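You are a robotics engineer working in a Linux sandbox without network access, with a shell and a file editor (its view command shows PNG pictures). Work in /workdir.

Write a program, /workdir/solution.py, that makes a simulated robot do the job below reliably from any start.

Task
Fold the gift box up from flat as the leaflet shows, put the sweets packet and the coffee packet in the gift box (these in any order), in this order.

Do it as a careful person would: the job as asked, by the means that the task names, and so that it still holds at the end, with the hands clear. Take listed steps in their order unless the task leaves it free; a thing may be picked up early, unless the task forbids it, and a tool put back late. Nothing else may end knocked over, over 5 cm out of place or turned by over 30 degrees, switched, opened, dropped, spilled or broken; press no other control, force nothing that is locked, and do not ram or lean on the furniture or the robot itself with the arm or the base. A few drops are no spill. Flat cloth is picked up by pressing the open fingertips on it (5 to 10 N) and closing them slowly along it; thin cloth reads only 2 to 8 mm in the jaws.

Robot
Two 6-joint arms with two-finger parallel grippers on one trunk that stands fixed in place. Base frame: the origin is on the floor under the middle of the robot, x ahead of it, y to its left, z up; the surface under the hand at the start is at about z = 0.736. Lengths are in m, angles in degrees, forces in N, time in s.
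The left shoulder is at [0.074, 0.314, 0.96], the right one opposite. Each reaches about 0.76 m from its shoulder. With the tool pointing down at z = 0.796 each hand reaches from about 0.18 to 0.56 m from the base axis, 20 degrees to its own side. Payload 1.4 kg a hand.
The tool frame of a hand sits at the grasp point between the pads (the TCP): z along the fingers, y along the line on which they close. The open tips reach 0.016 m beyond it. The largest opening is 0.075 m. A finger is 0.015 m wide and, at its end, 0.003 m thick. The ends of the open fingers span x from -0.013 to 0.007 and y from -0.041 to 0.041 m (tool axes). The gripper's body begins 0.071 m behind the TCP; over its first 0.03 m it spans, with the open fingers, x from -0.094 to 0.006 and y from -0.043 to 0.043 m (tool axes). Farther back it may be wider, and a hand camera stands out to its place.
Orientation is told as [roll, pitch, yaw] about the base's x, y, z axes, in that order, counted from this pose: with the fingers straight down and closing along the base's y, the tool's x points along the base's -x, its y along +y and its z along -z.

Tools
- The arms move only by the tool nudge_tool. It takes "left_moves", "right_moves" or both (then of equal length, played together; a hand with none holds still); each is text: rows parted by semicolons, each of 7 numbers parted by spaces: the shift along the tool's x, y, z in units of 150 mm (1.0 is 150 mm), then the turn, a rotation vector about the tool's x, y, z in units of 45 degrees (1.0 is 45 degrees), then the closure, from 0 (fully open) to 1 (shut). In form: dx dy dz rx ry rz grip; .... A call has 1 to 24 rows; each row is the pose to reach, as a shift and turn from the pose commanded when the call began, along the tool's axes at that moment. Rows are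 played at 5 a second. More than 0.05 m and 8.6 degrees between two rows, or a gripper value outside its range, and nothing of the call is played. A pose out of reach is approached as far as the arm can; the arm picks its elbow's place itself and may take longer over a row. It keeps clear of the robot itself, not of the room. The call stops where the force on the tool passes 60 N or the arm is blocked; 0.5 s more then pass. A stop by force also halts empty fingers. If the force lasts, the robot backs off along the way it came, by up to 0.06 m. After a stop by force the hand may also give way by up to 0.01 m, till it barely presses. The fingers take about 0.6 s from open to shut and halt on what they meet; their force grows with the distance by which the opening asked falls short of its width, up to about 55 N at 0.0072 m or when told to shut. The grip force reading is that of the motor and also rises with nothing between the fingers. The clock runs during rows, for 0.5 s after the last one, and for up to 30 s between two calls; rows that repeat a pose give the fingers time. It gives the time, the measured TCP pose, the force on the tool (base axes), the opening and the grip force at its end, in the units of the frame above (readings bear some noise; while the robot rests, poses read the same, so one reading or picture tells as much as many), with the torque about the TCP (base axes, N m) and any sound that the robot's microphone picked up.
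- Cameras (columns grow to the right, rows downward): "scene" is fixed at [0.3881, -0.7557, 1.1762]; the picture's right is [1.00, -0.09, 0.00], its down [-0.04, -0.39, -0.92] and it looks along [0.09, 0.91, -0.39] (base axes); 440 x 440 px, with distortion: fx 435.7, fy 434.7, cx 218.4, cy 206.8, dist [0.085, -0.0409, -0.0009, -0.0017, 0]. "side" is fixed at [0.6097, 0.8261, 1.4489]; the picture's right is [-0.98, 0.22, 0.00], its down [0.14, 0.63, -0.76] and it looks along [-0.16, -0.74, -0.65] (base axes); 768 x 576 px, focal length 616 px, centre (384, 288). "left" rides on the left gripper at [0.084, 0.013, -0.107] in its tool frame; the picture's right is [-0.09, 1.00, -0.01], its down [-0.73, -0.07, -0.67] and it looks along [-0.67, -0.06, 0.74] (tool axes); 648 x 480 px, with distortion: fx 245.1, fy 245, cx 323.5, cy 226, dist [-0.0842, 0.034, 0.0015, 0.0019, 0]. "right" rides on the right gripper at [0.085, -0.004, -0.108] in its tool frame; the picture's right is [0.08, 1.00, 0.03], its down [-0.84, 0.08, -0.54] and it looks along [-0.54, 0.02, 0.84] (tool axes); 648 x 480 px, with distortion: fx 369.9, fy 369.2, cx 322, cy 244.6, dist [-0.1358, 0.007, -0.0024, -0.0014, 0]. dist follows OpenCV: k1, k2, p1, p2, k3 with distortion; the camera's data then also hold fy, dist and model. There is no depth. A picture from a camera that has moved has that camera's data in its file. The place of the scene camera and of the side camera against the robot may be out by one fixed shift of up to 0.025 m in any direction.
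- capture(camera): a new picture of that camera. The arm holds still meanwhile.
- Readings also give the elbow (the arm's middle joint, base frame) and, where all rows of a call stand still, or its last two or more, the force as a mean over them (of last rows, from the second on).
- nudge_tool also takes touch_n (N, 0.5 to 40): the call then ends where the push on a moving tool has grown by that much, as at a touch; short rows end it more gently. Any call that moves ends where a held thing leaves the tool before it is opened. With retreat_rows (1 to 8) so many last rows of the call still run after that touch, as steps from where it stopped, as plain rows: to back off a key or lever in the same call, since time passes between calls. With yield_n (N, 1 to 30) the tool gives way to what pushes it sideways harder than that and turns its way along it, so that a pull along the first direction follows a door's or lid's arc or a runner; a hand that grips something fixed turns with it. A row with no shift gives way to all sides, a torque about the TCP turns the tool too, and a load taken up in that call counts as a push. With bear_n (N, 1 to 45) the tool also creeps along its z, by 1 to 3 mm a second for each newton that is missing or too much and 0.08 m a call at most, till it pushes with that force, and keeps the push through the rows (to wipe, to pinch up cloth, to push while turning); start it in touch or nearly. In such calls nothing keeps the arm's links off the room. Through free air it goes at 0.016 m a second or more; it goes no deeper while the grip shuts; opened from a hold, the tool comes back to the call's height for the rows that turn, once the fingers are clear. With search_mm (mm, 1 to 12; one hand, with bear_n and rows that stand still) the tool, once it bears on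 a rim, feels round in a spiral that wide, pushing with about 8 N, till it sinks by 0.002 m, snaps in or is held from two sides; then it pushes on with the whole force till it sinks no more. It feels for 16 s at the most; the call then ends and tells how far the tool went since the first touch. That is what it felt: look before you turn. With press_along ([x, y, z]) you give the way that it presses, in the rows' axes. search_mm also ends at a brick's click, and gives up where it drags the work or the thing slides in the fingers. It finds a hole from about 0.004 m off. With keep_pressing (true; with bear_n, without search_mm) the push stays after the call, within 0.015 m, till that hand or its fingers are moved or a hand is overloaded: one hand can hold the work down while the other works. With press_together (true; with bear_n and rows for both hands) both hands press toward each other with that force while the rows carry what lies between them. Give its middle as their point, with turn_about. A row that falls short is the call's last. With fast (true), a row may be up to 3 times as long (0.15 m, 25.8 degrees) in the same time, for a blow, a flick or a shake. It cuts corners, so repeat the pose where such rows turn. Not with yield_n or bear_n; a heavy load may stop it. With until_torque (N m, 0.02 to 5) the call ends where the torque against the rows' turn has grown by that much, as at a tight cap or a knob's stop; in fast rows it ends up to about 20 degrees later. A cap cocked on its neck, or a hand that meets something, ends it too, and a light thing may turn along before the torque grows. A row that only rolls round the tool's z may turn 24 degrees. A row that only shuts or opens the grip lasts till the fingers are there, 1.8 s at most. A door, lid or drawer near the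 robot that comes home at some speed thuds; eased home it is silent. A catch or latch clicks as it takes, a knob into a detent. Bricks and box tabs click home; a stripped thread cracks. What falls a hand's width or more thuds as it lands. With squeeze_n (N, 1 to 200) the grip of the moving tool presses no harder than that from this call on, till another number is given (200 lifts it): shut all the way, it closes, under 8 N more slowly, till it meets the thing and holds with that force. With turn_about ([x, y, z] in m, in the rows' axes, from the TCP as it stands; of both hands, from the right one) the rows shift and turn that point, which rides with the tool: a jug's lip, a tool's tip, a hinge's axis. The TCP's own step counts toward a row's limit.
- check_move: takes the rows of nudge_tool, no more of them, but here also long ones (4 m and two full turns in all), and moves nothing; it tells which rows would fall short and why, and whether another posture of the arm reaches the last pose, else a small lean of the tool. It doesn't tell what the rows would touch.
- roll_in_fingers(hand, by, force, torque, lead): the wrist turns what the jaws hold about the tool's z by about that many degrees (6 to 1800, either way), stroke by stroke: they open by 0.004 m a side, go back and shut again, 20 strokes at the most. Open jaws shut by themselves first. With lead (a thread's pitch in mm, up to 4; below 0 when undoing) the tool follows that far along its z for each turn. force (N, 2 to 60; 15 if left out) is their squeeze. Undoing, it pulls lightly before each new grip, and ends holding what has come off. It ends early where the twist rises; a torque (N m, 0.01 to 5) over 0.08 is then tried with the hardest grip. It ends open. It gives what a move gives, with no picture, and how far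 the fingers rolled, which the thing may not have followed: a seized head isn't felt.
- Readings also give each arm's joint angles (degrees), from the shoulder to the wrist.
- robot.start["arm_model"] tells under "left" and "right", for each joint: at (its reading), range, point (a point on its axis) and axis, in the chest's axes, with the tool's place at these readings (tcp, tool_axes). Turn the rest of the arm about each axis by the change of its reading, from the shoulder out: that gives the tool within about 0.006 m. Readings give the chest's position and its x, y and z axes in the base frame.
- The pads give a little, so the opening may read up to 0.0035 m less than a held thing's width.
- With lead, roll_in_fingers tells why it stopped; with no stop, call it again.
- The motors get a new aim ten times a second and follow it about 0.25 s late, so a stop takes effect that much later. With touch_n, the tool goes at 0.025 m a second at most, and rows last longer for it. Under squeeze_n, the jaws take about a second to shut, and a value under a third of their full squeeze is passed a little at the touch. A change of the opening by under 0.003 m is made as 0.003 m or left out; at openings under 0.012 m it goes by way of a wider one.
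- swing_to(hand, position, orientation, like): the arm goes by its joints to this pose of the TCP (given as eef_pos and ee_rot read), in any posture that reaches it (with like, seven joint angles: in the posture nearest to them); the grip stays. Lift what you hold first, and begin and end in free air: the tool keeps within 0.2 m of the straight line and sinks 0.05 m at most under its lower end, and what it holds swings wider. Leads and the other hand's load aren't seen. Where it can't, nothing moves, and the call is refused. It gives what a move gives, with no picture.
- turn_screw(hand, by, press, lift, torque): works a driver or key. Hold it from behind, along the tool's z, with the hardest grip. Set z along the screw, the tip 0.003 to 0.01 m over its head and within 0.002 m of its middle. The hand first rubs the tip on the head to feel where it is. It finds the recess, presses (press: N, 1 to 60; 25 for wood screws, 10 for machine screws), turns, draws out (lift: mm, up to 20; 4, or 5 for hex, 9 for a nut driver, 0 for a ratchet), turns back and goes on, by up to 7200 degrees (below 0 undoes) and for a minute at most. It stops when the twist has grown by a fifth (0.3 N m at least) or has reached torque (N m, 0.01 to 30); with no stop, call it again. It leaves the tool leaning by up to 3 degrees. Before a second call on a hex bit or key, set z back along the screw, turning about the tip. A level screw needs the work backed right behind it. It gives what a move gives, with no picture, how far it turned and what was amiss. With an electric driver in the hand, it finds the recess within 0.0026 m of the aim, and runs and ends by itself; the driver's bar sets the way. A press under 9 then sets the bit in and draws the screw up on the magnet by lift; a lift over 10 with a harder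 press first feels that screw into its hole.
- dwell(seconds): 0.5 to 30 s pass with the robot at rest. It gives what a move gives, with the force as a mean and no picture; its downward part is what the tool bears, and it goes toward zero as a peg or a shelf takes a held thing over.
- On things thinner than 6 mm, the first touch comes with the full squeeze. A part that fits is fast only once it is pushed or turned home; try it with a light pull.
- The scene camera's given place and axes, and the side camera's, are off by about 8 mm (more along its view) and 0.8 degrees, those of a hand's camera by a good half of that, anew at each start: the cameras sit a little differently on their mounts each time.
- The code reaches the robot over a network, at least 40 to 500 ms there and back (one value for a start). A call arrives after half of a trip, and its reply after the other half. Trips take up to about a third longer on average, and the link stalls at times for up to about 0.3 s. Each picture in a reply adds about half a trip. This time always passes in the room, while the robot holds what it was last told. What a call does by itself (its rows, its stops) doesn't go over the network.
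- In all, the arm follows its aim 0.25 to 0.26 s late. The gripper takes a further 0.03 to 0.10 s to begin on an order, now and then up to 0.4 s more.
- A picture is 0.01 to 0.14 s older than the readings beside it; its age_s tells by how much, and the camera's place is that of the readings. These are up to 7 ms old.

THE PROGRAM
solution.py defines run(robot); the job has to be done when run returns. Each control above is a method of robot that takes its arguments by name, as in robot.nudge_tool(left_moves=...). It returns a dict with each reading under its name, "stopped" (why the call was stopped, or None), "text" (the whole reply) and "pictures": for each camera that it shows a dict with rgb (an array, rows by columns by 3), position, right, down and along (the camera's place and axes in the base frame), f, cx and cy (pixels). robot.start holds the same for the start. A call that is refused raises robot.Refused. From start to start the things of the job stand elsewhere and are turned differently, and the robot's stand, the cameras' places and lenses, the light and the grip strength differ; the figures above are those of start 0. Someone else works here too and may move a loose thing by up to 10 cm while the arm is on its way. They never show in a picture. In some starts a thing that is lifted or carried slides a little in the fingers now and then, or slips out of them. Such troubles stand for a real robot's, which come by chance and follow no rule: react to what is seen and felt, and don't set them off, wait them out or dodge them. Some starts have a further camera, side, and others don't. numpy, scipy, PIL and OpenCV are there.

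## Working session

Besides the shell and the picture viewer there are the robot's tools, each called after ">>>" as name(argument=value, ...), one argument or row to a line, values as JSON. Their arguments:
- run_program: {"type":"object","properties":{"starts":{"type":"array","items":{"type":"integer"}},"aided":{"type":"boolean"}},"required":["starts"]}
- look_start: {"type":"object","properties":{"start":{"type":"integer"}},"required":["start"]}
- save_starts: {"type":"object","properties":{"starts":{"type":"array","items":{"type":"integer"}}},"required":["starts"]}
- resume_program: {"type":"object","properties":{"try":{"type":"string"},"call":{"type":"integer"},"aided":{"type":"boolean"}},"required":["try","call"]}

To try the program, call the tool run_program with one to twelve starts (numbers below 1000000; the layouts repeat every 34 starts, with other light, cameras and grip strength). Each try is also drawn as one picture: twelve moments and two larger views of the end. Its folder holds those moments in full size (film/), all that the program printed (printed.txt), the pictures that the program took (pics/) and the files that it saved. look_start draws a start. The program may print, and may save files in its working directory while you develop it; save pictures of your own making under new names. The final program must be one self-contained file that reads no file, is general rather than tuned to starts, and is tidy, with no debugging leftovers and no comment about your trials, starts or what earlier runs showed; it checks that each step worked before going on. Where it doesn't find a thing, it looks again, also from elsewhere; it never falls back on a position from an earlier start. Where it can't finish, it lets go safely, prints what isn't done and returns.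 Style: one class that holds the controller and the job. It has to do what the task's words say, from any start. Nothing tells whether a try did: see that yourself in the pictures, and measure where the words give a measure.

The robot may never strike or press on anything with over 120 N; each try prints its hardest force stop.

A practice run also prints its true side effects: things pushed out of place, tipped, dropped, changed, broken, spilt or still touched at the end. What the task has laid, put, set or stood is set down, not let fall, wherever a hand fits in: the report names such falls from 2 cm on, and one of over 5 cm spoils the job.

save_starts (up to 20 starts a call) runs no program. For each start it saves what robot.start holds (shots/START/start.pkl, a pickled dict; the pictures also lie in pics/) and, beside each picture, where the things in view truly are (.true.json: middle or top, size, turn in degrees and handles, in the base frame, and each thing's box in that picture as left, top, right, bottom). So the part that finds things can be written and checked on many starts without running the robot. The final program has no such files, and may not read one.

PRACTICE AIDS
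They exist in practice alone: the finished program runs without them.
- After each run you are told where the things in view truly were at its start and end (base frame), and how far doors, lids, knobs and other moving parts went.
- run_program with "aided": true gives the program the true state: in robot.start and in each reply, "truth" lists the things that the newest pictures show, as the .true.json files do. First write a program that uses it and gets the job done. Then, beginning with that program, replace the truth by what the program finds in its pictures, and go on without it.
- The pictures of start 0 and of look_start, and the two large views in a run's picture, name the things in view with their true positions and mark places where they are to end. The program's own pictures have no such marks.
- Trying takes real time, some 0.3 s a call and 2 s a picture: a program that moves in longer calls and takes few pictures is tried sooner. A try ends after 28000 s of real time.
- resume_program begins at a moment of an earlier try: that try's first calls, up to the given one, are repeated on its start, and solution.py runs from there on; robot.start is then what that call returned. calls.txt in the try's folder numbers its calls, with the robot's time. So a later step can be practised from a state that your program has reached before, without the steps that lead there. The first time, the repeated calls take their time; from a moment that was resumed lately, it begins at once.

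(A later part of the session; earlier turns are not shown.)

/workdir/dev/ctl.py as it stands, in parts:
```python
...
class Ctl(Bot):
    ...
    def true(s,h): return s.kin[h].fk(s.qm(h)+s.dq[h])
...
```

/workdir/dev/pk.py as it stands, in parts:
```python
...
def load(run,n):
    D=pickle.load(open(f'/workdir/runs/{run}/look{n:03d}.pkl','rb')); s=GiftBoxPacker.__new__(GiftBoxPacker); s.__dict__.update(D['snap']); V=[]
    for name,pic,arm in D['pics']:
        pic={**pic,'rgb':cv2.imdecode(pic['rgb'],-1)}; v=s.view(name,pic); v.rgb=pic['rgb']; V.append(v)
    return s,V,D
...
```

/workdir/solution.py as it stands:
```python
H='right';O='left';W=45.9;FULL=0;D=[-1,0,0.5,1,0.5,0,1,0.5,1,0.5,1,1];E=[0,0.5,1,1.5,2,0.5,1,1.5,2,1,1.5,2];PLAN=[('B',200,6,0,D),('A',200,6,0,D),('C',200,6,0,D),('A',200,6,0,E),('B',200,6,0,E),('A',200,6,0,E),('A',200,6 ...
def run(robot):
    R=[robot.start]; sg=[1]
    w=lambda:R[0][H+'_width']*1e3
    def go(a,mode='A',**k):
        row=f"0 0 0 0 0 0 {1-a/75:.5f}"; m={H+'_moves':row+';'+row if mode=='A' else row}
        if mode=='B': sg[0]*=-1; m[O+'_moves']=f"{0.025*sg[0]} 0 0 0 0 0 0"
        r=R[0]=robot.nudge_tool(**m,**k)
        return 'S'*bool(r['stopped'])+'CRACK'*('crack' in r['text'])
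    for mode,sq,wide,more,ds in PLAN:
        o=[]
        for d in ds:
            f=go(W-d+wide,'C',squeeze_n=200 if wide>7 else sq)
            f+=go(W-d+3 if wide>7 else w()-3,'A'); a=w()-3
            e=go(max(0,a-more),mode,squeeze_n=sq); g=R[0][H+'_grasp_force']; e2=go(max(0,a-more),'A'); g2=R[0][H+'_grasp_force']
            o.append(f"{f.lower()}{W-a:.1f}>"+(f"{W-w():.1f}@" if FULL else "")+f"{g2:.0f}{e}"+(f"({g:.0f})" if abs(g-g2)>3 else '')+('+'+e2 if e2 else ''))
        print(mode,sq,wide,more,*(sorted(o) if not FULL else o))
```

```bash
cd /workdir; cat src/f_job.py; cat dev/devrun.py; cat dev/exp.py; cat tmp/gt3.py; cat tmp/gt_head.py; cat dev/build.sh dev/final.sh
```

```text
    # ---------------------------------------------------------------- the job

    def let_go(self):
        """Opens both hands and takes them up and apart, whatever they were doing; a holding hand goes last."""
        order = sorted(SIDES, key=lambda side: side not in self.free_sides())
        self.holder = self.carried = None
        for side in order * 2:
            tool = self.tool(side)
            tip, turn = carry(tool, TIP), tool[:3, :3]
            opening, missing = min(OPEN, self.width(side) + 24), self.table() + 95 - tip[2]
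            above = tip + missing * Z
            if missing > 15:
                try:
                    self.move(side, key(tip, turn), *[key(tip, turn, opening)] * 4, key(above, turn),
                              key(above + 50 * side * Y * (side * tip[1] < 250), turn), step=15, squeeze_n=200)
                except RuntimeError as trouble:
                    print(f"While letting go: {trouble}")
        for side in SIDES:
            self.synchronise(side)
        for crease in filter(lambda name: name[0] in ("wall", "ear") and self.angle(*name) > 20, PANELS):
            self.doubt([crease], [self.angle(*crease)], range(0, 130, 3))

    def achieve(self, goal, done, action, tries=4):
        """Repeats an action until its goal is seen to be reached."""
        for _ in range(tries):
            if done():
                return
            try:
                action()
            except RuntimeError as trouble:
                print(f"Setback with {goal}: {trouble}")
                self.let_go()
                self.look_round()
        if not done():
            raise RuntimeError(f"{goal} did not succeed")

    def prepare(self):
        self.calibrate()
        self.look_round()
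        self.note_table_edge()

    def make_room(self):
        for name in PACKETS:
            self.achieve(f"putting the {name} aside", lambda: not self.in_the_way(name),
                         lambda: self.put_aside(name, self.pick_up(name)))
        self.look()

    def raise_walls(self):
        self.achieve("raising the long walls", lambda: all(map(self.stands, WALLS)), self.raise_wall, 30)
        self.achieve("creasing the near wall", lambda: self.angle("wall", NEAR) > 80, lambda: self.push_wall_over(NEAR))

    def fold_ears(self, *sides):
        for wall, side in ((FAR, LEFT), (NEAR, LEFT), (NEAR, RIGHT), (FAR, RIGHT)):
            if side in (sides or SIDES):
                self.achieve(f"folding the {WALL_NAME[wall]} {SIDE_NAME[side]} ear",
                             lambda: self.angle("ear", wall, side) > 72, lambda: self.fold_ear(wall, side))

    def fold_ends(self):
        for side in (RIGHT, LEFT):
            self.clicks = 0
            self.achieve(f"locking the {SIDE_NAME[side]} end", lambda: side in self.locked, lambda: self.lock_end(side))
        self.release()

    def pack_packets(self):
        self.achieve("packing the packets", lambda: len(self.packed) == len(PACKETS),
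                     lambda: self.pack(next(name for name in PACKETS if name not in self.packed)), 10)

    def work(self):
        steps = [self.prepare, self.make_room, self.raise_walls, self.fold_ears, self.fold_ends, self.pack_packets]
        try:
            while steps:
                steps[0]()
                steps.pop(0)
            print("The box is folded and both packets are in it.")
        except RuntimeError as trouble:
            self.let_go()
            print(f"Stopped: {trouble}. Not done: " + ", ".join(step.__name__.replace("_", " ") for step in steps))


def run(robot):
    GiftBoxPacker(robot).work()
"""logging / resuming subclass"""
import sys,os,pickle,copy,time,glob,importlib,traceback,builtins
sys.path.insert(0,'/workdir/dev')
import prog
from prog import *
import cfg
I=lambda v:str(np.round(v).astype(int).tolist()).replace(' ','')
ORDER=[('wall',-1),('wall',1)]+[c for s in SIDES for c in(('ear',-1,s),('ear',1,s),('outer',s),('top',s),('inner',s))]
def fmt(a):
    g=lambda i,j:','.join('-' if a.get(c) is None else f'{a[c]:.{cfg.DEC if c[0] in ("outer","top","inner") and a[c]>30 else 0}f}' for c in ORDER[i:j]).replace('-0','0')
    return f"W[{g(0,2)}] L[{g(2,4)}|{g(4,7)}] R[{g(7,9)}|{g(9,12)}]".replace('|0,0,0','').replace(' L[0,0]','').replace(' R[0,0]','')
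class Spy:
    def __init__(s,robot,dev): s._r=robot; s._d=dev; s.start=robot.start; s.Refused=robot.Refused
    def __getattr__(s,n):
        def f(**k):
            r=getattr(s._r,n)(**k); s._d.heard(r); return r
        return f
class Dev(GiftBoxPacker):
    def __init__(s,robot):
        s.f=open('log.txt','a'); s.th={}; s.names={}; s.fresh=set(); s.stage=0; s.nlook=0; s.t0=time.time(); s.states=[]
        prog.print=lambda *a:s.log('PRINT',*a)
        if robot.start['time']>0.05:
            S=pickle.load(open('/workdir/tmp/state.pkl','rb')); s.carried=None; s.slips=dict.fromkeys(SIDES,0); s.__dict__.update(S); s.robot=Spy(robot,s); s.views=[]; s.log('resumed',S['reading']['time'],robot.start['time'])
        else:
            super().__init__(Spy(robot,s))
        n=int(os.getcwd().rsplit('start',1)[1]) if 'start' in os.getcwd() else 0
        if cfg.NOSIDE(n): s.fixed_cameras=['scene']
        s.log('cams',s.fixed_cameras); s.heard(robot.start)
    def log(s,*a): print(*a,file=s.f); s.f.flush()
    def heard(s,r):
        if 'truth' in r:
            s.fresh={t['name'] for t in r['truth']}; s.th.update({t['name']:t for t in r['truth']})
        for l in r['text'].split('\n'):
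            if not l.startswith(('left_','right_','chest','time','left joints','right joints','taken','stops so far')): s.log('   !!',l[:200])
    def true_place(s):
        t=s.th['gift box']; y0=s.place()[2]; y=t['yaw']-90; a,c='gift box left outer wall','gift box right outer wall'
        if a in s.fresh and c in s.fresh:
            d=np.array(s.th[a]['pivot'])-s.th[c]['pivot']; y=np.degrees(np.arctan2(d[1],d[0]))-90
        return np.array([t['centre'][0]*1e3,t['centre'][1]*1e3,(y-y0+90)%180-90+y0])
    def true_angles(s):
        B=inverse(s.on_table(s.true_place())); o={}
        for n,t in s.th.items():
            if 'now' not in t: continue
            if n in s.fresh:
                x,y=(int(v) for v in np.sign(carry(B,np.array(t['pivot'])*1e3)[:2]))
                s.names[n]=('ear',x,y) if 'ear' in n else ('outer',y) if 'outer' in n else ('top',y) if 'top' in n else ('inner',y) if 'inner' in n else ('wall',x)
            if n in s.names: o[s.names[n]]=t['now']
        return o
    def note(s,tag,side):
        if tag in('tilt','pre'):
            force,torque=(s.read(side,n)@s.read_pose(side)[:3,:3] for n in('force','wrist_torque'))
            wall=np.sign(carry(inverse(s.on_table(s.place()))@s.tool(side),TIP)[0])
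            tag+=f" c{side*wall*(1000*torque-np.cross(TIP,force))[0]/min(force[2],-10):.0f}"
        s.keep(tag,False); o=f"  {len(s.states)-1}[{tag}] {s.reading['time']:.0f}s "; B=s.on_table(s.place())
        if 'gift box' in s.th: o+=f"m{I(s.true_place()+s.err-s.place())}"+(f" tilt{s.th['gift box']['tilt']}" if s.th['gift box']['tilt'] else '')+' '+fmt(s.true_angles())
        s.log(o+f" |{SIDE_NAME[side][0]} {I(carry(inverse(B)@s.tool(side),s.arms[side].point))} lag{I(s.lag(side))} F{I(s.read(side,'force'))} w{s.width(side):.0f} g{s.read(side,'grasp_force'):.0f}")
        if tag in cfg.SNAP: s.robot.capture(camera=s.fixed_cameras[-1])
    def view(s,name,picture):
        v=super().view(name,picture); v.pic={**picture,'rgb':cv2.imencode('.png',picture['rgb'])[1]}
        v.arm=copy.deepcopy(s.arms.get(name)); return v
    def snapshot(s):
        d={k:v for k,v in vars(s).items() if k not in('robot','f','views','states','t0')}; d['reading']={k:v for k,v in s.reading.items() if k!='pictures'}; return copy.deepcopy(d)
    def record(s,kind,views,args,snap):
        s.nlook+=1; pickle.dump(dict(kind=kind,snap=snap,args=args,pics=[(v.name,v.pic,v.arm) for v in views]),open(f'look{s.nlook:03d}.pkl','wb'))
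    def locate_box(s,*a,**k):
        s.record('box',s.views,(a,k),s.snapshot()); q=super().locate_box(*a,**k); o=f"look{s.nlook} {s.reading['time']:.0f}s q{q:.2f} {I(s.place())} {fmt({c:s.angle(*c) for c in ORDER})}"
        if 'gift box' in s.th:
            s.err=s.place()-s.true_place(); T=s.true_angles(); o+=f" err{I(s.err)} z{s.table()-s.th['gift box']['foot_top_z'][0]*1e3:.0f}"
            if max([abs(s.angle(*c)-v) for c,v in T.items()]+[0])>4: o+=' TRUE '+fmt(T)
            if cfg.TRUTH:
                for c,v in T.items(): s.state[SLOT[c]]=v
                q=1
        s.log(o); return q
    def perr(s,name):
        t=s.th.get(name+' packet')
        if not t: return ''
        d=s.packets[name]-[t['centre'][0]*1e3,t['centre'][1]*1e3,t['yaw']]; d[2]=(d[2]+90)%180-90; return f'err{I(d)}'+(f" tilt{t['tilt']}" if t['tilt'] else '')
    def locate_packet(s,name,views,*a):
        s.record('packet',views,(name,a),s.snapshot()); o=super().locate_packet(name,views,*a); s.scores=getattr(s,'scores',[])[-1:]+[round(o[1]/len(views),2)]; return o
    def find_packet(s,name): super().find_packet(name); s.log(f'find{s.nlook}',name,I(s.packets[name]),s.scores,s.perr(name))
    def look_under_hand(s,name,side):
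        o=super().look_under_hand(name,side); s.log(f'under{s.nlook}',name,I(s.packets[name]),s.scores[-1],s.perr(name)); return o
    def note_table_edge(s): super().note_table_edge(); s.log('edge',round(s.table_edge),'offsets',*[s.offsets(h).round(1) for h in SIDES],*[I(s.state[SLOT['mount',h]][:3]) for h in SIDES])
    def keep(s,goal,say=True):
        f=open('states.pkl','ab'); pickle.dump(s.snapshot(),f); f.close(); s.states.append(goal)
        if say: s.log(f'== {len(s.states)-1} {goal}')
    def achieve(s,goal,done,action,*a):
        def act():
            s.keep(goal)
            if s.states.count(goal)>(16 if 'rais' in goal else 4): raise KeyError('dev limit')
            action()
        return super().achieve(goal,done,act,*a)
    def work(s):
        names=['prepare','make_room','raise_walls','fold_ears','fold_ends','pack_packets']
        try:
            if cfg.EXP:
                import exp; getattr(exp,cfg.EXP)(s)
                if not cfg.GO_ON: return
            while s.stage<len(names):
                getattr(s,names[s.stage])(); s.stage+=1
                if names[s.stage-1]==cfg.STOP: s.keep('end'); break
            s.log('DONE')
        except RuntimeError as e: s.log('GAVE UP',e); s.let_go()
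        except KeyError as e: s.log('GAVE UP',e)
        except Exception: s.log(traceback.format_exc()[-900:])
        s.log(f"time {s.reading['time']:.0f} real {time.time()-s.t0:.0f} cpu {time.process_time():.0f}")
from prog import *
import cfg
def pry(s,side,wall,S=13,F=13,F0=0,top=29,tilt=2,p2=43,y=45,tag='',S2=None,dr=2,stop=14,p1=32,Fp=0,gap=0,dF=0,hold=3):
    A=lambda:s.true_angles()['wall',wall]
    M=lambda:f"m{(s.true_place()+s.err-s.place())[0]:.0f}"
    G=lambda:f"g{s.read(side,'grasp_force'):.0f}"
    def C():
        force,torque=(s.read(side,n)@s.read_pose(side)[:3,:3] for n in('force','wrist_torque'))
        return side*wall*(1000*torque-np.cross(TIP,force))[0]/min(force[2],-10)
    base=across(side,0)
    def be(gap, lean, push, press, opening=OPEN):
        return s.at((wall * (125 + gap), side * y, 0), rot(wall * lean * Y) @ base, opening, (-wall * push, 0, -press), fingertip(side * wall, opening))
    landed=be(6,6,0,3)
    s.travel({side: raised(landed, 30)})
    s.move(side, raised(landed,10), step=10, free=True)
    s.move(side, landed, be(-3,6,2,3), step=4, hold=1)
    o=f'{SIDE_NAME[side][0]}{wall} {tag}: {M()} a{A():.1f}'
    s.move(side, changed(be(gap, tilt, Fp, p1), point=TIP), step=4, force_step=6,hold=1); o+=f' c{C():.0f}'
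    s.move(side, s.aim(side,opening=45,force=be(0,0,F0,p1).force), hold=hold, squeeze_n=S); w=s.width(side)
    o+=f" {M()} w{w:.0f}c{C():.0f}{G()} |"
    rolls = [s.at((wall*(124-w),side*y,CARD),rot(-wall*roll*Y)@base,45,force=(-wall*(F+dF*roll),0,-p2),point=fingertip(-side*wall,w)) for roll in np.arange(0, top+.1, dr)]
    for i in range(len(rolls)):
        s.move(side,rolls[i],**({'squeeze_n':S2} if S2 and i>0 else {}))
        o+=f" {s.width(side):.0f}:{A():.0f}{G()}"
        if s.width(side)<50 or A()>stop: break
    o+=' '+M()
    s.move(side,raised(rolls[i//2], 0), turn_step=5)
    s.move(side,raised(s.aim(side), 3), force_step=8)
    s.grip(side, OPEN,squeeze_n=200); s.rise(side,35)
    s.state[SLOT['box']]=s.true_place()+s.err
    s.log(o+f" rest{A():.1f}")
def variants(s):
    side,wall=RIGHT,NEAR
    s.stand_aside(-side)
    for v in cfg.V:
        if v=='swap': side=-side; s.stand_aside(-side); continue
        pry(s,side,wall,tag=v,**eval(f'dict({v})'))

def crush(s):
    s.prepare()
    type(s).grip=lambda s,side,o,**k: None
    for name in PACKETS:
        side=s.pick_up(name); H=SIDE_NAME[side]; W=s.th[name+' packet']['size'][1]*1e3; o=[]; z0=s.th[name+' packet']['centre'][2]
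        def go(w,n=2,**k):
            r=s.reading=s.robot.nudge_tool(**{H+'_moves':";".join([f"0 0 0 0 0 0 {1-w/75:.5f}"]*n)},**k); s.arms[side].opening=w
            if r['stopped']: o.append('STOP')
            if 'crack' in r['text']: o.append('CRACK'+st()); raise KeyError
        g=lambda:float(s.read(side,'grasp_force'))
        st=lambda:f"{W-s.width(side):.1f}@{g():.1f}"
        p=s.packets[name].copy()
        try:
            go(W+11); n=0
            for i in range(12):
                go(s.width(side)-3,squeeze_n=2); a=s.width(side)-3; go(a)
                o.append(f"{W-a:.1f}>"+st() if g()>0.4 else f"{W-s.width(side):.1f}")
                if g()>1:
                    n+=1
                    try:
                        s.bring(name,side,[(p,16),(p+(0,side*45,0),16),(p,16)]); s.robot.capture(camera=H); t=s.th[name+' packet']
                        o.append(f"[z{(t['centre'][2]-z0)*1e3:.0f} t{t['tilt']} {st()}]")
                        s.bring(name,side,[(p,-1)],step=5,hold=1)
                    except RuntimeError as e: o.append('ERR'); s.move(side,s.grasp(side,p))
                if n>=3: break
                go(a+5)
            for sq in [5,8,12,16,20,25,30,40]: go(75); o.append(f's{sq}'); go(0,3,squeeze_n=sq); o.append(st())
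        except KeyError: pass
        s.log('RAMP',name,W,*o)
        try: go(75,squeeze_n=200)
        except KeyError: pass
        s.arms[side].opening=OPEN; s.carried=None; s.rise(side,90)
def run(robot):
    R=[robot.start]; sg=[1]
    w=lambda:R[0][H+'_width']*1e3
    def go(a,mode='A',**k):
        row=f"0 0 0 0 0 0 {1-a/75:.5f}"; m={H+'_moves':row+';'+row if mode=='A' else row}
        if mode=='B': sg[0]*=-1; m[O+'_moves']=f"{0.025*sg[0]} 0 0 0 0 0 0"
        r=R[0]=robot.nudge_tool(**m,**k)
        return 'S'*bool(r['stopped'])+'CRACK'*('crack' in r['text'])
    for mode,sq,wide,more,ds in PLAN:
        o=[]
        for d in ds:
            f=go(W-d+wide,'C',squeeze_n=200 if wide>7 else sq)
            f+=go(W-d+3 if wide>7 else w()-3,'A'); a=w()-3
            e=go(max(0,a-more),mode,squeeze_n=sq); g=R[0][H+'_grasp_force']; e2=go(max(0,a-more),'A'); g2=R[0][H+'_grasp_force']
            o.append(f"{f.lower()}{W-a:.1f}>"+(f"{W-w():.1f}@" if FULL else "")+f"{g2:.0f}{e}"+(f"({g:.0f})" if abs(g-g2)>3 else '')+('+'+e2 if e2 else ''))
        print(mode,sq,wide,more,*(sorted(o) if not FULL else o))
def run(robot):
    T=[robot.start['time']]
    def show(tag,r,quiet=False):
        dt=r['time']-T[0]; T[0]=r['time']
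        if not quiet or 'crack' in r['text']: print(f"{tag}>{r[H+'_width']*1e3:.1f}@{r[H+'_grasp_force']}"+(f"({dt:.1f})" if DT else '')+'CRACK'*('crack' in r['text']),end=' ')
        if 'crack' in r['text'] and STOP: raise KeyError
        return r
    def go(w,n=1,quiet=False,**k):
        ws=w if isinstance(w,list) else [w]*n
        return show(f"{ws[-1]:.1f}".replace('.0','')+''.join(f's{v}' for v in k.values()),robot.nudge_tool(**{H+'_moves':";".join(f"0 0 0 0 0 0 {1-w/75:.4f}" for w in ws)},**k),quiet)
    try: test(robot,go,show)
    except KeyError: pass
#!/bin/bash
cd /workdir; cat src/[a-z]_*.py > dev/prog.py; python3 -c "import ast;ast.parse(open('dev/prog.py').read())"
#!/bin/bash
# builds the standalone solution.py
cd /workdir; dev/build.sh; grep -v '^\s*self\.note(' dev/prog.py > solution.py; python3 -c "import ast;ast.parse(open('solution.py').read())"; python3 -m pyflakes solution.py 2>/dev/null; wc -l solution.py; awk 'length>120{print FILENAME":"FNR": "length}' solution.py
```

```bash
cd /workdir; ls runs | tail -40
```

```text
091_start102
091_start107
091_start72
091_start75
091_start77
091_start89
091_start90
091_start92
091_start93
091_start94
091_start97
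091_start99
092_start97
093_start97
094_start97
095_start97
096_start97
097_start102
097_start108
097_start22
097_start90
097_start97
097_start99
098_start102
098_start90
098_start99
099_start99
100_start97
101_start63
101_start90
102_start97
103_start97
104_start97
105_start97
106_start97
107_start22
107_start99
108_start22
109_start22
110_start97
```

```bash
cd /workdir; for r in 099_start99 103_start97 104_start97 105_start97 106_start97 108_start22 109_start22 110_start97; do echo "== $r"; cat runs/$r/printed.txt | cut -c1-900; done; grep RAMP runs/107_*/log.txt | cut -c1-900
```

```text
== 099_start99
[[0.094, 0.05, 0.031], [0.089, 0.05, 0.037]]

sq 1: 0 76.1 0.0432 12.1 CRACK | 
== 103_start97

 right 1: >61.5@0.0(1.5) >46.0@11.4(1.1) >44.5@5.1(1.1) >44.5@4.8(1.1) >44.5@5.0(1.1) >44.5@4.7(1.0) >44.5@4.8(1.1) 75>74.5@0.0(1.7) 
 right 1: >58.6@0.0(1.6) >44.5@5.0(1.0) >44.5@5.2(1.0) >44.5@4.8(1.1) >44.5@4.6(1.1) >44.5@4.9(1.1) >44.5@4.9(1.0) 75>75.0@0.0(1.3) 
 right 2: >60.1@0.1(1.6) >45.4@1.7(1.1) >45.4@1.2(1.0) >45.4@1.1(1.1) >45.4@0.7(1.0) >45.4@1.4(1.1) >45.4@1.4(1.1) 75>75.0@0.1(1.2) 
 left 1: >56.9@0.0(1.6) >42.0@0.0(1.0) >23.9@0.0(1.3) >0.0@0.0(1.1) >0.0@0.0(1.0) >0.0@0.0(1.1) 75>74.5@0.0(1.4) 
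 left 3: >58.6@0.0(1.5) >40.5@0.1(1.2) >25.4@0.0(1.0) >10.5@0.1(1.1) >0.0@20.6(1.0) >0.0@20.8(1.1) 75>74.5@0.0(1.4) 
 left 7: >64.5@0.1(1.1) >49.6@0.0(1.1) >32.1@0.0(1.0) >16.6@0.0(1.1) >0.0@22.0(1.1) >0.0@21.5(1.0) 75>75.0@0.2(1.5) 
 left 12: >65.1@0.1(1.0) >47.9@0.0(1.1) >33.0@0.0(1.1) >17.0@0.1(1.0) >0.0@0.1(1.0) >0.0@0.0(1.1) 75>74.8@0.1(1.5) 
 left 30: >45.6@0.1(1.5) >19.7@0.1(1.1) >0.0@39.6(1.0) >0.0@39.6(1.1) >0.0@39.9(1.0) >0.0@39.2(1.1) 75>74.8@0.1(1.6) 
 right 1: >56.9@0.2(1.7) >45.1@1.2(1.1) >45.1@1.2(1.1) >45.1@0.9(1.0) >45.1@1.6(1.1) >45.1@1.1(1.1) >45.1@0.6(1.2) 75>75.0@0.1(1.2) 
 right 3: >60.1@0.1(1.6) >45.1@1.0(1.0) >43.3@5.8(1.2) >43.3@5.7(1.0) >43.3@5.9(1.0) >43.3@5.6(1.1) >43.3@5.4(1.1) 75>75.0@0.2(1.2) 
 right 1: >60.1@0.1(1.6) >44.5@5.8(1.0) >37.6@12.7(1.6)CRACK >31.3@13.0(1.5) >27.3@2.6(1.6) >27.3@3.2(1.0) >27.3@3.7(1.1) 75>75.0@0.1(1.4) 
 right 6: >64.9@0.0(1.1) >50.0@0.0(1.0) >34.9@0.1(1.1) >27.3@6.4(1.0) >27.3@6.9(1.1) >27.3@7.0(1.1) >27.3@6.9(1.0) 75>75.0@0.2(2.3) 
 right 1: >59.8@0.1(1.6) >42.0@0.1(1.1) >27.7@4.9(1.0) >27.5@3.9(1.1) >27.5@3.5(1.0) >27.5@3.9(1.0) >27.5@4.0(1.1) 75>75.0@0.1(1.5) 
 right 12: >65.9@0.1(1.0) >51.0@0.0(1.0) >35.9@0.1(1.1) >26.9@11.2(1.0) >26.9@11.5(1.1) >26.9@11.2(1.0) >26.9@11.6(1.1) 75>74.5@0.1(1.3) 
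 right 1: >59.6@0.1(1.5) >44.5@0.0(1.1) >27.7@7.0(1.1) >27.3@4.2(1.0) >27.3@4.7(1.1) >27.3@4.5(1.0) >27.3@4.5(1.1) 75>75.0@0.0(1.4) 
== 104_start97

 3.2 4: 46.5>45.4@4.0(1.1) 46>45.1@4.7(1.1) 45.5>44.9@4.4(1.1) 45>45.6@3.1(1.1) 44.5>45.1@4.2(1.6) 44>43.7@0.1(1.9)CRACK 
== 105_start97
0s1>44.5@5.1 0s2>45.1@2.3 0s3>42.2@5.7 
47>47.0@0.1 46.5>47.0@0.0 46>46.0@0.0 45.5>46.0@0.1 45>44.9@0.0 44.5>44.1@0.0 44>44.1@0.0 43.5>44.1@0.0 43>42.8@0.2CRACK 42.5>42.8@0.1 42>41.8@0.0 41.5>41.8@0.2 41>40.7@0.0 40.5>40.7@0.1 40>39.9@0.0 39.5>39.9@0.0 39>38.9@0.0 38.5>38.9@0.0 38>37.8@0.0 37.5>37.8@0.0 37>36.7@0.1 36.5>37.0@0.3 36>36.1@2.2 35.5>35.9@3.7 35>35.7@4.3 34.5>34.7@9.7 34>34.9@6.4 33.5>33.6@2.2 STOP 33>33.2@4.1 32.5>33.2@4.8 32>31.5@0.0 STOP 31.5>31.5@0.0 31>30.7@0.0 30.5>30.7@0.1 30>29.6@0.0 29.5>29.6@0.0 29>28.6@0.1 28.5>28.6@0.1 28>27.5@0.5 27.5>27.5@0.1 27>27.1@1.9 26.5>26.7@3.9 26>26.7@5.0 25.5>21.8@33.4 STOP 25>25.0@0.0 24.5>25.0@0.0 
== 106_start97

 3.1: 47>47.7@0.1 46.5>46.6@0.0 46>46.6@0.0 45.5>45.8@1.3 45>45.4@3.2 44.5>44.3@5.0 44>44.1@4.9 47>47.3@0.0 46.5>46.2@0.1 46>46.2@0.0 45.5>44.7@2.5 45>44.9@1.5 44.5>45.1@0.8 44>44.7@3.0 47>46.6@0.1 46.5>46.6@0.0 46>45.8@0.0 45.5>45.8@0.0 45>44.3@4.1 44.5>44.7@1.9 44>43.7@5.4 
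 6.1: 47>46.6@0.0 46.5>46.6@0.0 46>44.7@0.9 45.5>46.0@0.1 45>44.9@0.9 44.5>43.0@6.0 44>43.7@3.2 47>46.6@0.0 46.5>46.6@0.0 46>45.6@0.0 45.5>45.6@0.0 45>44.5@0.1 44.5>44.5@0.0 44>44.5@0.1 47>46.6@0.0 46.5>46.6@0.1 46>46.6@0.1 45.5>44.5@0.0 45>45.6@0.1 44.5>44.5@0.0 44>44.5@0.0 
 3.1: 43.7>43.9@1.6 43.7>43.5@3.9 43.7>43.9@1.8 43.7>43.5@3.3 43.4>43.9@1.9 43.4>44.1@0.8 43.4>43.5@2.4 43.4>43.9@1.7 43.1>43.5@3.3 43.1>43.3@4.1 43.1>43.7@2.3 43.1>43.9@1.0 42.8>43.5@3.2 42.8>42.4@5.4 42.8>43.0@3.1 42.8>43.3@1.4 42.5>42.8@3.8 42.5>42.6@4.4 42.5>43.0@2.3 42.5>42.8@3.9 
== 108_start22
A 2 6 2.1>6 1.4>6 1.4>5 2.7>6 0.8>2 2.4>6 -0.2>2 1.4>4 1.4>5 0.5>2S 2.4>6 0.8>2 2.4>6 1.8>6 2.7>6
B 2 6 -0.2>0 0.8>1 2.4>6(21) 2.7>6 1.8>6 1.4>6 0.5>2 1.4>4 1.4>6 1.4>6 1.4>6 1.4>6 2.7>6(20) 1.8>5(20) 2.7>5
A 1 6 -0.5>0 1.4>1S 2.4>6 2.7>6 0.5>2 2.4>5 -0.5>0 0.5>2 2.4>6 0.5>1 2.4>6 1.4>49S 2.1>5 0.5>2 2.4>5
A 1 12 -0.5>0 0.5>5 1.4>49S 3.4>5 0.5>1 2.4>6 -0.5>0 0.5>2 2.4>6 0.5>2 2.4>5 0.5>2 2.4>5 0.5>2 2.4>6
C 2 6 -0.5>0 0.5>1 2.4>6(20) 2.7>6 0.8>6 1.4>6 -0.5>0 0.5>5 2.7>6 1.8>6 1.4>5 0.5>2 2.4>6 0.8>2 2.4>7
B 6 6 -0.2>0 0.8>6 2.7>6 2.7>10 1.8>7 1.8>5 0.5>1 2.4>8 1.8>7 0.8>6 1.4>6 1.4>6 1.4>5 1.4>51S 2.1>8
== 109_start22
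B 1 6 99 0.5>1 0.5>1 0.5>2 0.5>2 1.4>4 1.4>4 1.4>5 1.4>5 1.4>5 1.4>6 1.4>6 1.4>6(20) 1.4>6(20) 2.1>5 2.4>5(21) 2.7>5
B 1 6 99 -0.5>1 0.5>1 0.5>2 0.5>2 0.5>2 0.5>5 1.4>4 1.4>4 1.4>4 1.4>5 1.4>5 1.4>5 1.4>6 1.4>6 1.4>6(19) 2.4>6
B 3 6 99 -0.5>6 0.5>7 0.5>7 0.8>2 0.8>7 0.8>7(20) 1.4>4 1.4>6 1.4>6 1.8>6 1.8>6 1.8>6 1.8>6 1.8>6 2.7>6 2.7>7(21)
B 6 6 99 0.5>7(21) 0.5>8 0.8>5 0.8>5 0.8>6 0.8>7 0.8>7 0.8>7 0.8>8(21) 1.4>10 1.8>6 1.8>6 1.8>6 2.7>6 2.7>6 2.7>7
B 1 6 0 -0.2>0 0.2>0 0.2>0 0.5>0 1.1>3 1.1>4 1.4>10(4)+S 1.4>4 1.4>48S 1.4>48S 1.4>49(19)+S 1.4>5 1.4>5 1.8>5 2.1>5 2.1>5(20)
B 200 6 0 -0.5>0 0.5>1 0.5>1 0.5>1 0.5>1 0.5>1 0.5>1 0.8>2 1.4>4 1.4>4 1.4>4 1.4>4 1.4>4 1.4>5 1.4>5 2.4>8
== 110_start97
B 200 6 0 -0.7>0 0.0>0 0.4>0CRACK 0.8>0 0.8>0 0.8>0 0.8>0 0.8>0 0.8>0 0.8>0 0.8>0 0.8>0
A 200 6 0 -1.1>0 0.0>0 0.0>0 0.8>0 0.8>0 0.8>0 0.8>0 0.8>0 0.8>0 0.8>0 0.8>0 0.8>0
C 200 6 0 -1.1>0 0.0>0 0.0>0 0.8>0 0.8>0 0.8>0 0.8>0 0.8>0 0.8>0 0.8>0 0.8>0 0.8>0
A 200 6 0 0.0>0 0.8>0 0.8>0 0.8>0 0.8>0 0.8>0 1.9>0 1.9>0 1.9>0 1.9>0 1.9>0 1.9>0
B 200 6 0 0.0>0 0.8>0 0.8>0 0.8>0 0.8>0 0.8>0 1.9>0 1.9>0 1.9>0 1.9>0 1.9>0 1.9>0
A 200 6 0 0.0>0 0.8>0 0.8>0 0.8>0 0.8>0 0.8>0 1.9>0 1.9>0 1.9>0 1.9>0 1.9>0 1.9>0
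A 200 6 0 1.9>0 1.9>0 2.9>0 2.9>0 2.9>0 2.9>0 4.0>0 4.0>0 4.8>0 4.8>0 5.9>0
runs/107_start22/log.txt:RAMP sweets 46.0 -3.9 -3.0 -2.0 -0.9>-0.4@1.8 [z17 t0 -0.4@1.5] -0.3>-0.1@4.5 [z18 t0 -0.1@4.2] 1.0>-0.1@5.3 [z18 t0 -0.1@4.9] s5 -0.1@5.7 s8 -0.1@6.0 s12 0.6@14.3 s16 0.6@14.8 s20 0.6@16.4 s25 0.9@25.8 s30 0.9@26.7 s40 0.9@32.3
runs/107_start22/log.txt:RAMP coffee 49.0 -5.1 -4.1 -2.8 -0.9 0.2>0.4@3.1 [z17 t2 0.4@2.6] STOP 1.4>2.3@49.3 [z23 t1 2.3@49.0] 3.4>0.7@5.9 [z16 t0 0.7@5.6] s5 0.7@6.9 s8 0.7@7.0 s12 1.0@13.3 s16 1.0@9.2 s20 1.3@16.3 s25 1.6@26.2 s30 1.6@26.8 s40 1.6@32.5
runs/107_start99/log.txt:RAMP sweets 50.0 -2.9 -2.9 -1.8 0.1>0.0@0.5 0.8>1.0@4.7 [z15 t0 1.0@4.8] STOP 3.0>3.9@7.4 [z29 t1 3.9@7.4] CRACK4.6@6.9
runs/107_start99/log.txt:RAMP coffee 50.0 -4.0 -1.8 -1.0>0.0@0.9 -0.3>0.3@2.6 [z7 t2 0.3@1.6] STOP 1.5>1.8@5.1 [z20 t2 1.8@4.4] STOP 3.3>3.6@5.6 [z18 t1 3.6@6.0] s5 3.9@6.2 s8 3.9@5.1 s12 CRACK7.5@7.7
```

```bash
cd /workdir; (echo "H,O,W,FULL='right','left',49,True
D=[0.5,1,1.5,2,2.5,1.2,1.7,2.2,1.5,2]
PLAN=[('A',1,6,-1,D),('A',1,6,-1.4,D),('A',1,6,-2,D[:5]),('B',1,6,-1.2,D)]"; cat tmp/gt3.py) > solution.py
```

```text
(no output)
```

>>> resume_program(
  try="107_start22",
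  call=97,
)

```text
start 22: the program ran to its end; ended at 315 s after 140 calls; force stops 0; side effects: gift coffee is still touched; picture: runs/111_start22/film.png
truly, at the start (base frame, m): gift box middle [0.367, -0.139, 0.747], turned -86.0 degrees; sweets packet middle [0.348, 0.305, 0.76], turned -14.0 degrees; gift box inside top [0.371, -0.139, 0.748], turned -86.0 degrees; coffee packet middle [0.245, -0.373, 0.762], turned -18.0 degrees; gift box right front ear middle [0.282, -0.28, 0.747], turned to 0.0 degrees (shut 90.0, open 0.0); gift box left front ear middle [0.263, -0.011, 0.747], turned to 0.0 degrees (shut 90.0, open 0.0); gift box right outer wall middle [0.376, -0.276, 0.747], turned to 0.0 degrees (shut 90.0, open 0.0); gift box left wall top middle [0.355, 0.031, 0.747], turned to 0.0 degrees (shut 90.0, open 0.0); gift box left inner wall middle [0.353, 0.062, 0.747], turned to 0.0 degrees (shut 90.0, open 0.0); gift box right wall top middle [0.378, -0.308, 0.747], turned to 0.0 degrees (shut 90.0, open 0.0); gift box left outer wall middle [0.357, -0.002, 0.747], turned to 0.0 degrees (shut 90.0, open 0.0); gift box front wall middle [0.271, -0.145, 0.747], turned to 0.0 degrees (shut 90.0, open 0.0); gift box right inner wall middle [0.38, -0.34, 0.747], turned to 0.0 degrees (shut 90.0, open 0.0); gift box right back ear middle [0.47, -0.267, 0.747], turned to 0.0 degrees (shut 90.0, open 0.0); gift box left back ear middle [0.452, 0.002, 0.747], turned to 0.0 degrees (shut 90.0, open 0.0); gift box back wall middle [0.462, -0.132, 0.747], turned to 0.0 degrees (shut 90.0, open 0.0)
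truly, at the end (base frame, m): gift box middle [0.367, -0.139, 0.747], turned -86.0 degrees; sweets packet middle [0.346, 0.308, 0.76], turned -15.0 degrees; gift box inside top [0.371, -0.139, 0.748], turned -86.0 degrees; coffee packet middle [0.193, -0.457, 0.762], turned -19.0 degrees; gift box right front ear middle [0.282, -0.28, 0.747], turned to 0.0 degrees (shut 90.0, open 0.0); gift box right inner wall middle [0.38, -0.34, 0.747], turned to 0.0 degrees (shut 90.0, open 0.0); gift box right wall top middle [0.378, -0.308, 0.747], turned to 0.0 degrees (shut 90.0, open 0.0); gift box right outer wall middle [0.376, -0.276, 0.747], turned to 0.0 degrees (shut 90.0, open 0.0); gift box front wall middle [0.271, -0.145, 0.747], turned to 0.0 degrees (shut 90.0, open 0.0); gift box right back ear middle [0.47, -0.267, 0.747], turned to 0.0 degrees (shut 90.0, open 0.0); gift box left inner wall middle [0.353, 0.062, 0.747], turned to 0.0 degrees (shut 90.0, open 0.0); gift box left wall top middle [0.355, 0.031, 0.747], turned to 0.0 degrees (shut 90.0, open 0.0); gift box left outer wall middle [0.357, -0.002, 0.747], turned to 0.0 degrees (shut 90.0, open 0.0); gift box left back ear middle [0.452, 0.002, 0.747], turned to 0.0 degrees (shut 90.0, open 0.0); gift box back wall middle [0.462, -0.132, 0.747], turned to 0.0 degrees (shut 90.0, open 0.0); gift box left front ear middle [0.263, -0.011, 0.747], turned to 0.0 degrees (shut 90.0, open 0.0)
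truly, parts that move: gift box right front ear turns from 90 (shut) to 0 (open) degrees: 0 at the start, 0 to 0 on the way, 0 at the end; gift box left front ear turns from 90 (shut) to 0 (open) degrees: 0 at the start, 0 to 0 on the way, 0 at the end; gift box right outer wall turns from 90 (shut) to 0 (open) degrees: 0 at the start, 0 to 0 on the way, 0 at the end; gift box left wall top turns from 90 (shut) to 0 (open) degrees: 0 at the start, 0 to 0 on the way, 0 at the end; gift box left inner wall turns from 90 (shut) to 0 (open) degrees: 0 at the start, 0 to 0 on the way, 0 at the end; gift box right wall top turns from 90 (shut) to 0 (open) degrees: 0 at the start, 0 to 0 on the way, 0 at the end; gift box left outer wall turns from 90 (shut) to 0 (open) degrees: 0 at the start, 0 to 0 on the way, 0 at the end; gift box front wall turns from 90 (shut) to 0 (open) degrees: 0 at the start, 0 to 0 on the way, 0 at the end
A 1 6 -1 2.1>0.7@7 1.8>2.3@46 1.1>0.4@3 2.4>-4.4@5S(10)+S 2.4>2.3@49S 2.1>2.3@48 2.1>0.7@8 2.7>0.7@6 2.7>0.7@5 1.4>0.7@6
A 1 6 -1.4 1.4>0.7@6 0.5>0.4@1 1.4>0.7@4 1.4>0.7@5 2.7>1.0@9 0.8>0.4@2 2.4>0.7@9 1.8>0.7@7 1.8>0.7@6 1.4>0.7@6
A 1 6 -2 0.5>0.4@0 1.1>0.4@4 1.4>0.7@5 1.4>0.7@6 2.7>1.0@10
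B 1 6 -1.2 0.8>0.4@2 1.4>0.7@4 2.7>2.3@48+S 2.1>0.7@8S 2.7>2.3@49S 1.1>0.7@8 1.8>0.7@6 2.7>2.3@50S 1.1>0.4@4 1.4>0.7@4
```

```bash
cd /workdir; python3 - <<'E'
import json,glob,numpy as np
S={}
for f in glob.glob('shots/*/pics/*.true.json'):
    d=json.load(open(f)); d=d if isinstance(d,list) else d.get('things',d)
    for t in d:
        if 'packet' in t['name']: S[f.split('/')[1],t['name']]=t['size']
for n in('sweets packet','coffee packet'):
    a=np.array([v for k,v in S.items() if k[1]==n])*1e3; print(n,len(a),a.min(0),a.max(0),sorted(a[:,1].astype(int).tolist()))
E
cat dev/ed.py
```

```text
sweets packet 34 [88. 46. 28.] [102.  54.  32.] [46, 46, 47, 47, 47, 48, 48, 48, 48, 49, 49, 49, 49, 50, 50, 50, 50, 50, 50, 50, 51, 51, 51, 51, 51, 52, 53, 53, 53, 53, 53, 53, 54, 54]
coffee packet 34 [79. 44. 31.] [92. 52. 37.] [44, 45, 45, 45, 46, 46, 46, 47, 47, 47, 47, 48, 48, 48, 48, 49, 49, 49, 49, 49, 49, 50, 50, 50, 50, 51, 51, 51, 51, 51, 51, 51, 52, 52]
import glob
def rep(a,b,n=1):
    hits=[f for f in sorted(glob.glob('/workdir/src/*.py')) if a in open(f).read()]
    c=sum(open(f).read().count(a) for f in hits)
    if c!=n: print('!! MISMATCH',c,repr(a[:70])); return
    for f in hits: s=open(f).read(); open(f,'w').write(s.replace(a,b))
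def method(name,text):
    """replace a whole method (or delete it with text='')"""
    import re
    for f in sorted(glob.glob('/workdir/src/*.py')):
        s=open(f).read(); m=re.search(r'(    @staticmethod\n)?    def '+name+r'\(.*?(?=\n    (def |@|# ---)|\n\ndef |\Z)',s,re.S)
        if m: open(f,'w').write(s[:m.start()]+(text.strip('\n')+'\n' if text else '')+(s[m.end()+(not text):] or ('\n' if text else ''))); return
    print('!! NO METHOD',name)
```

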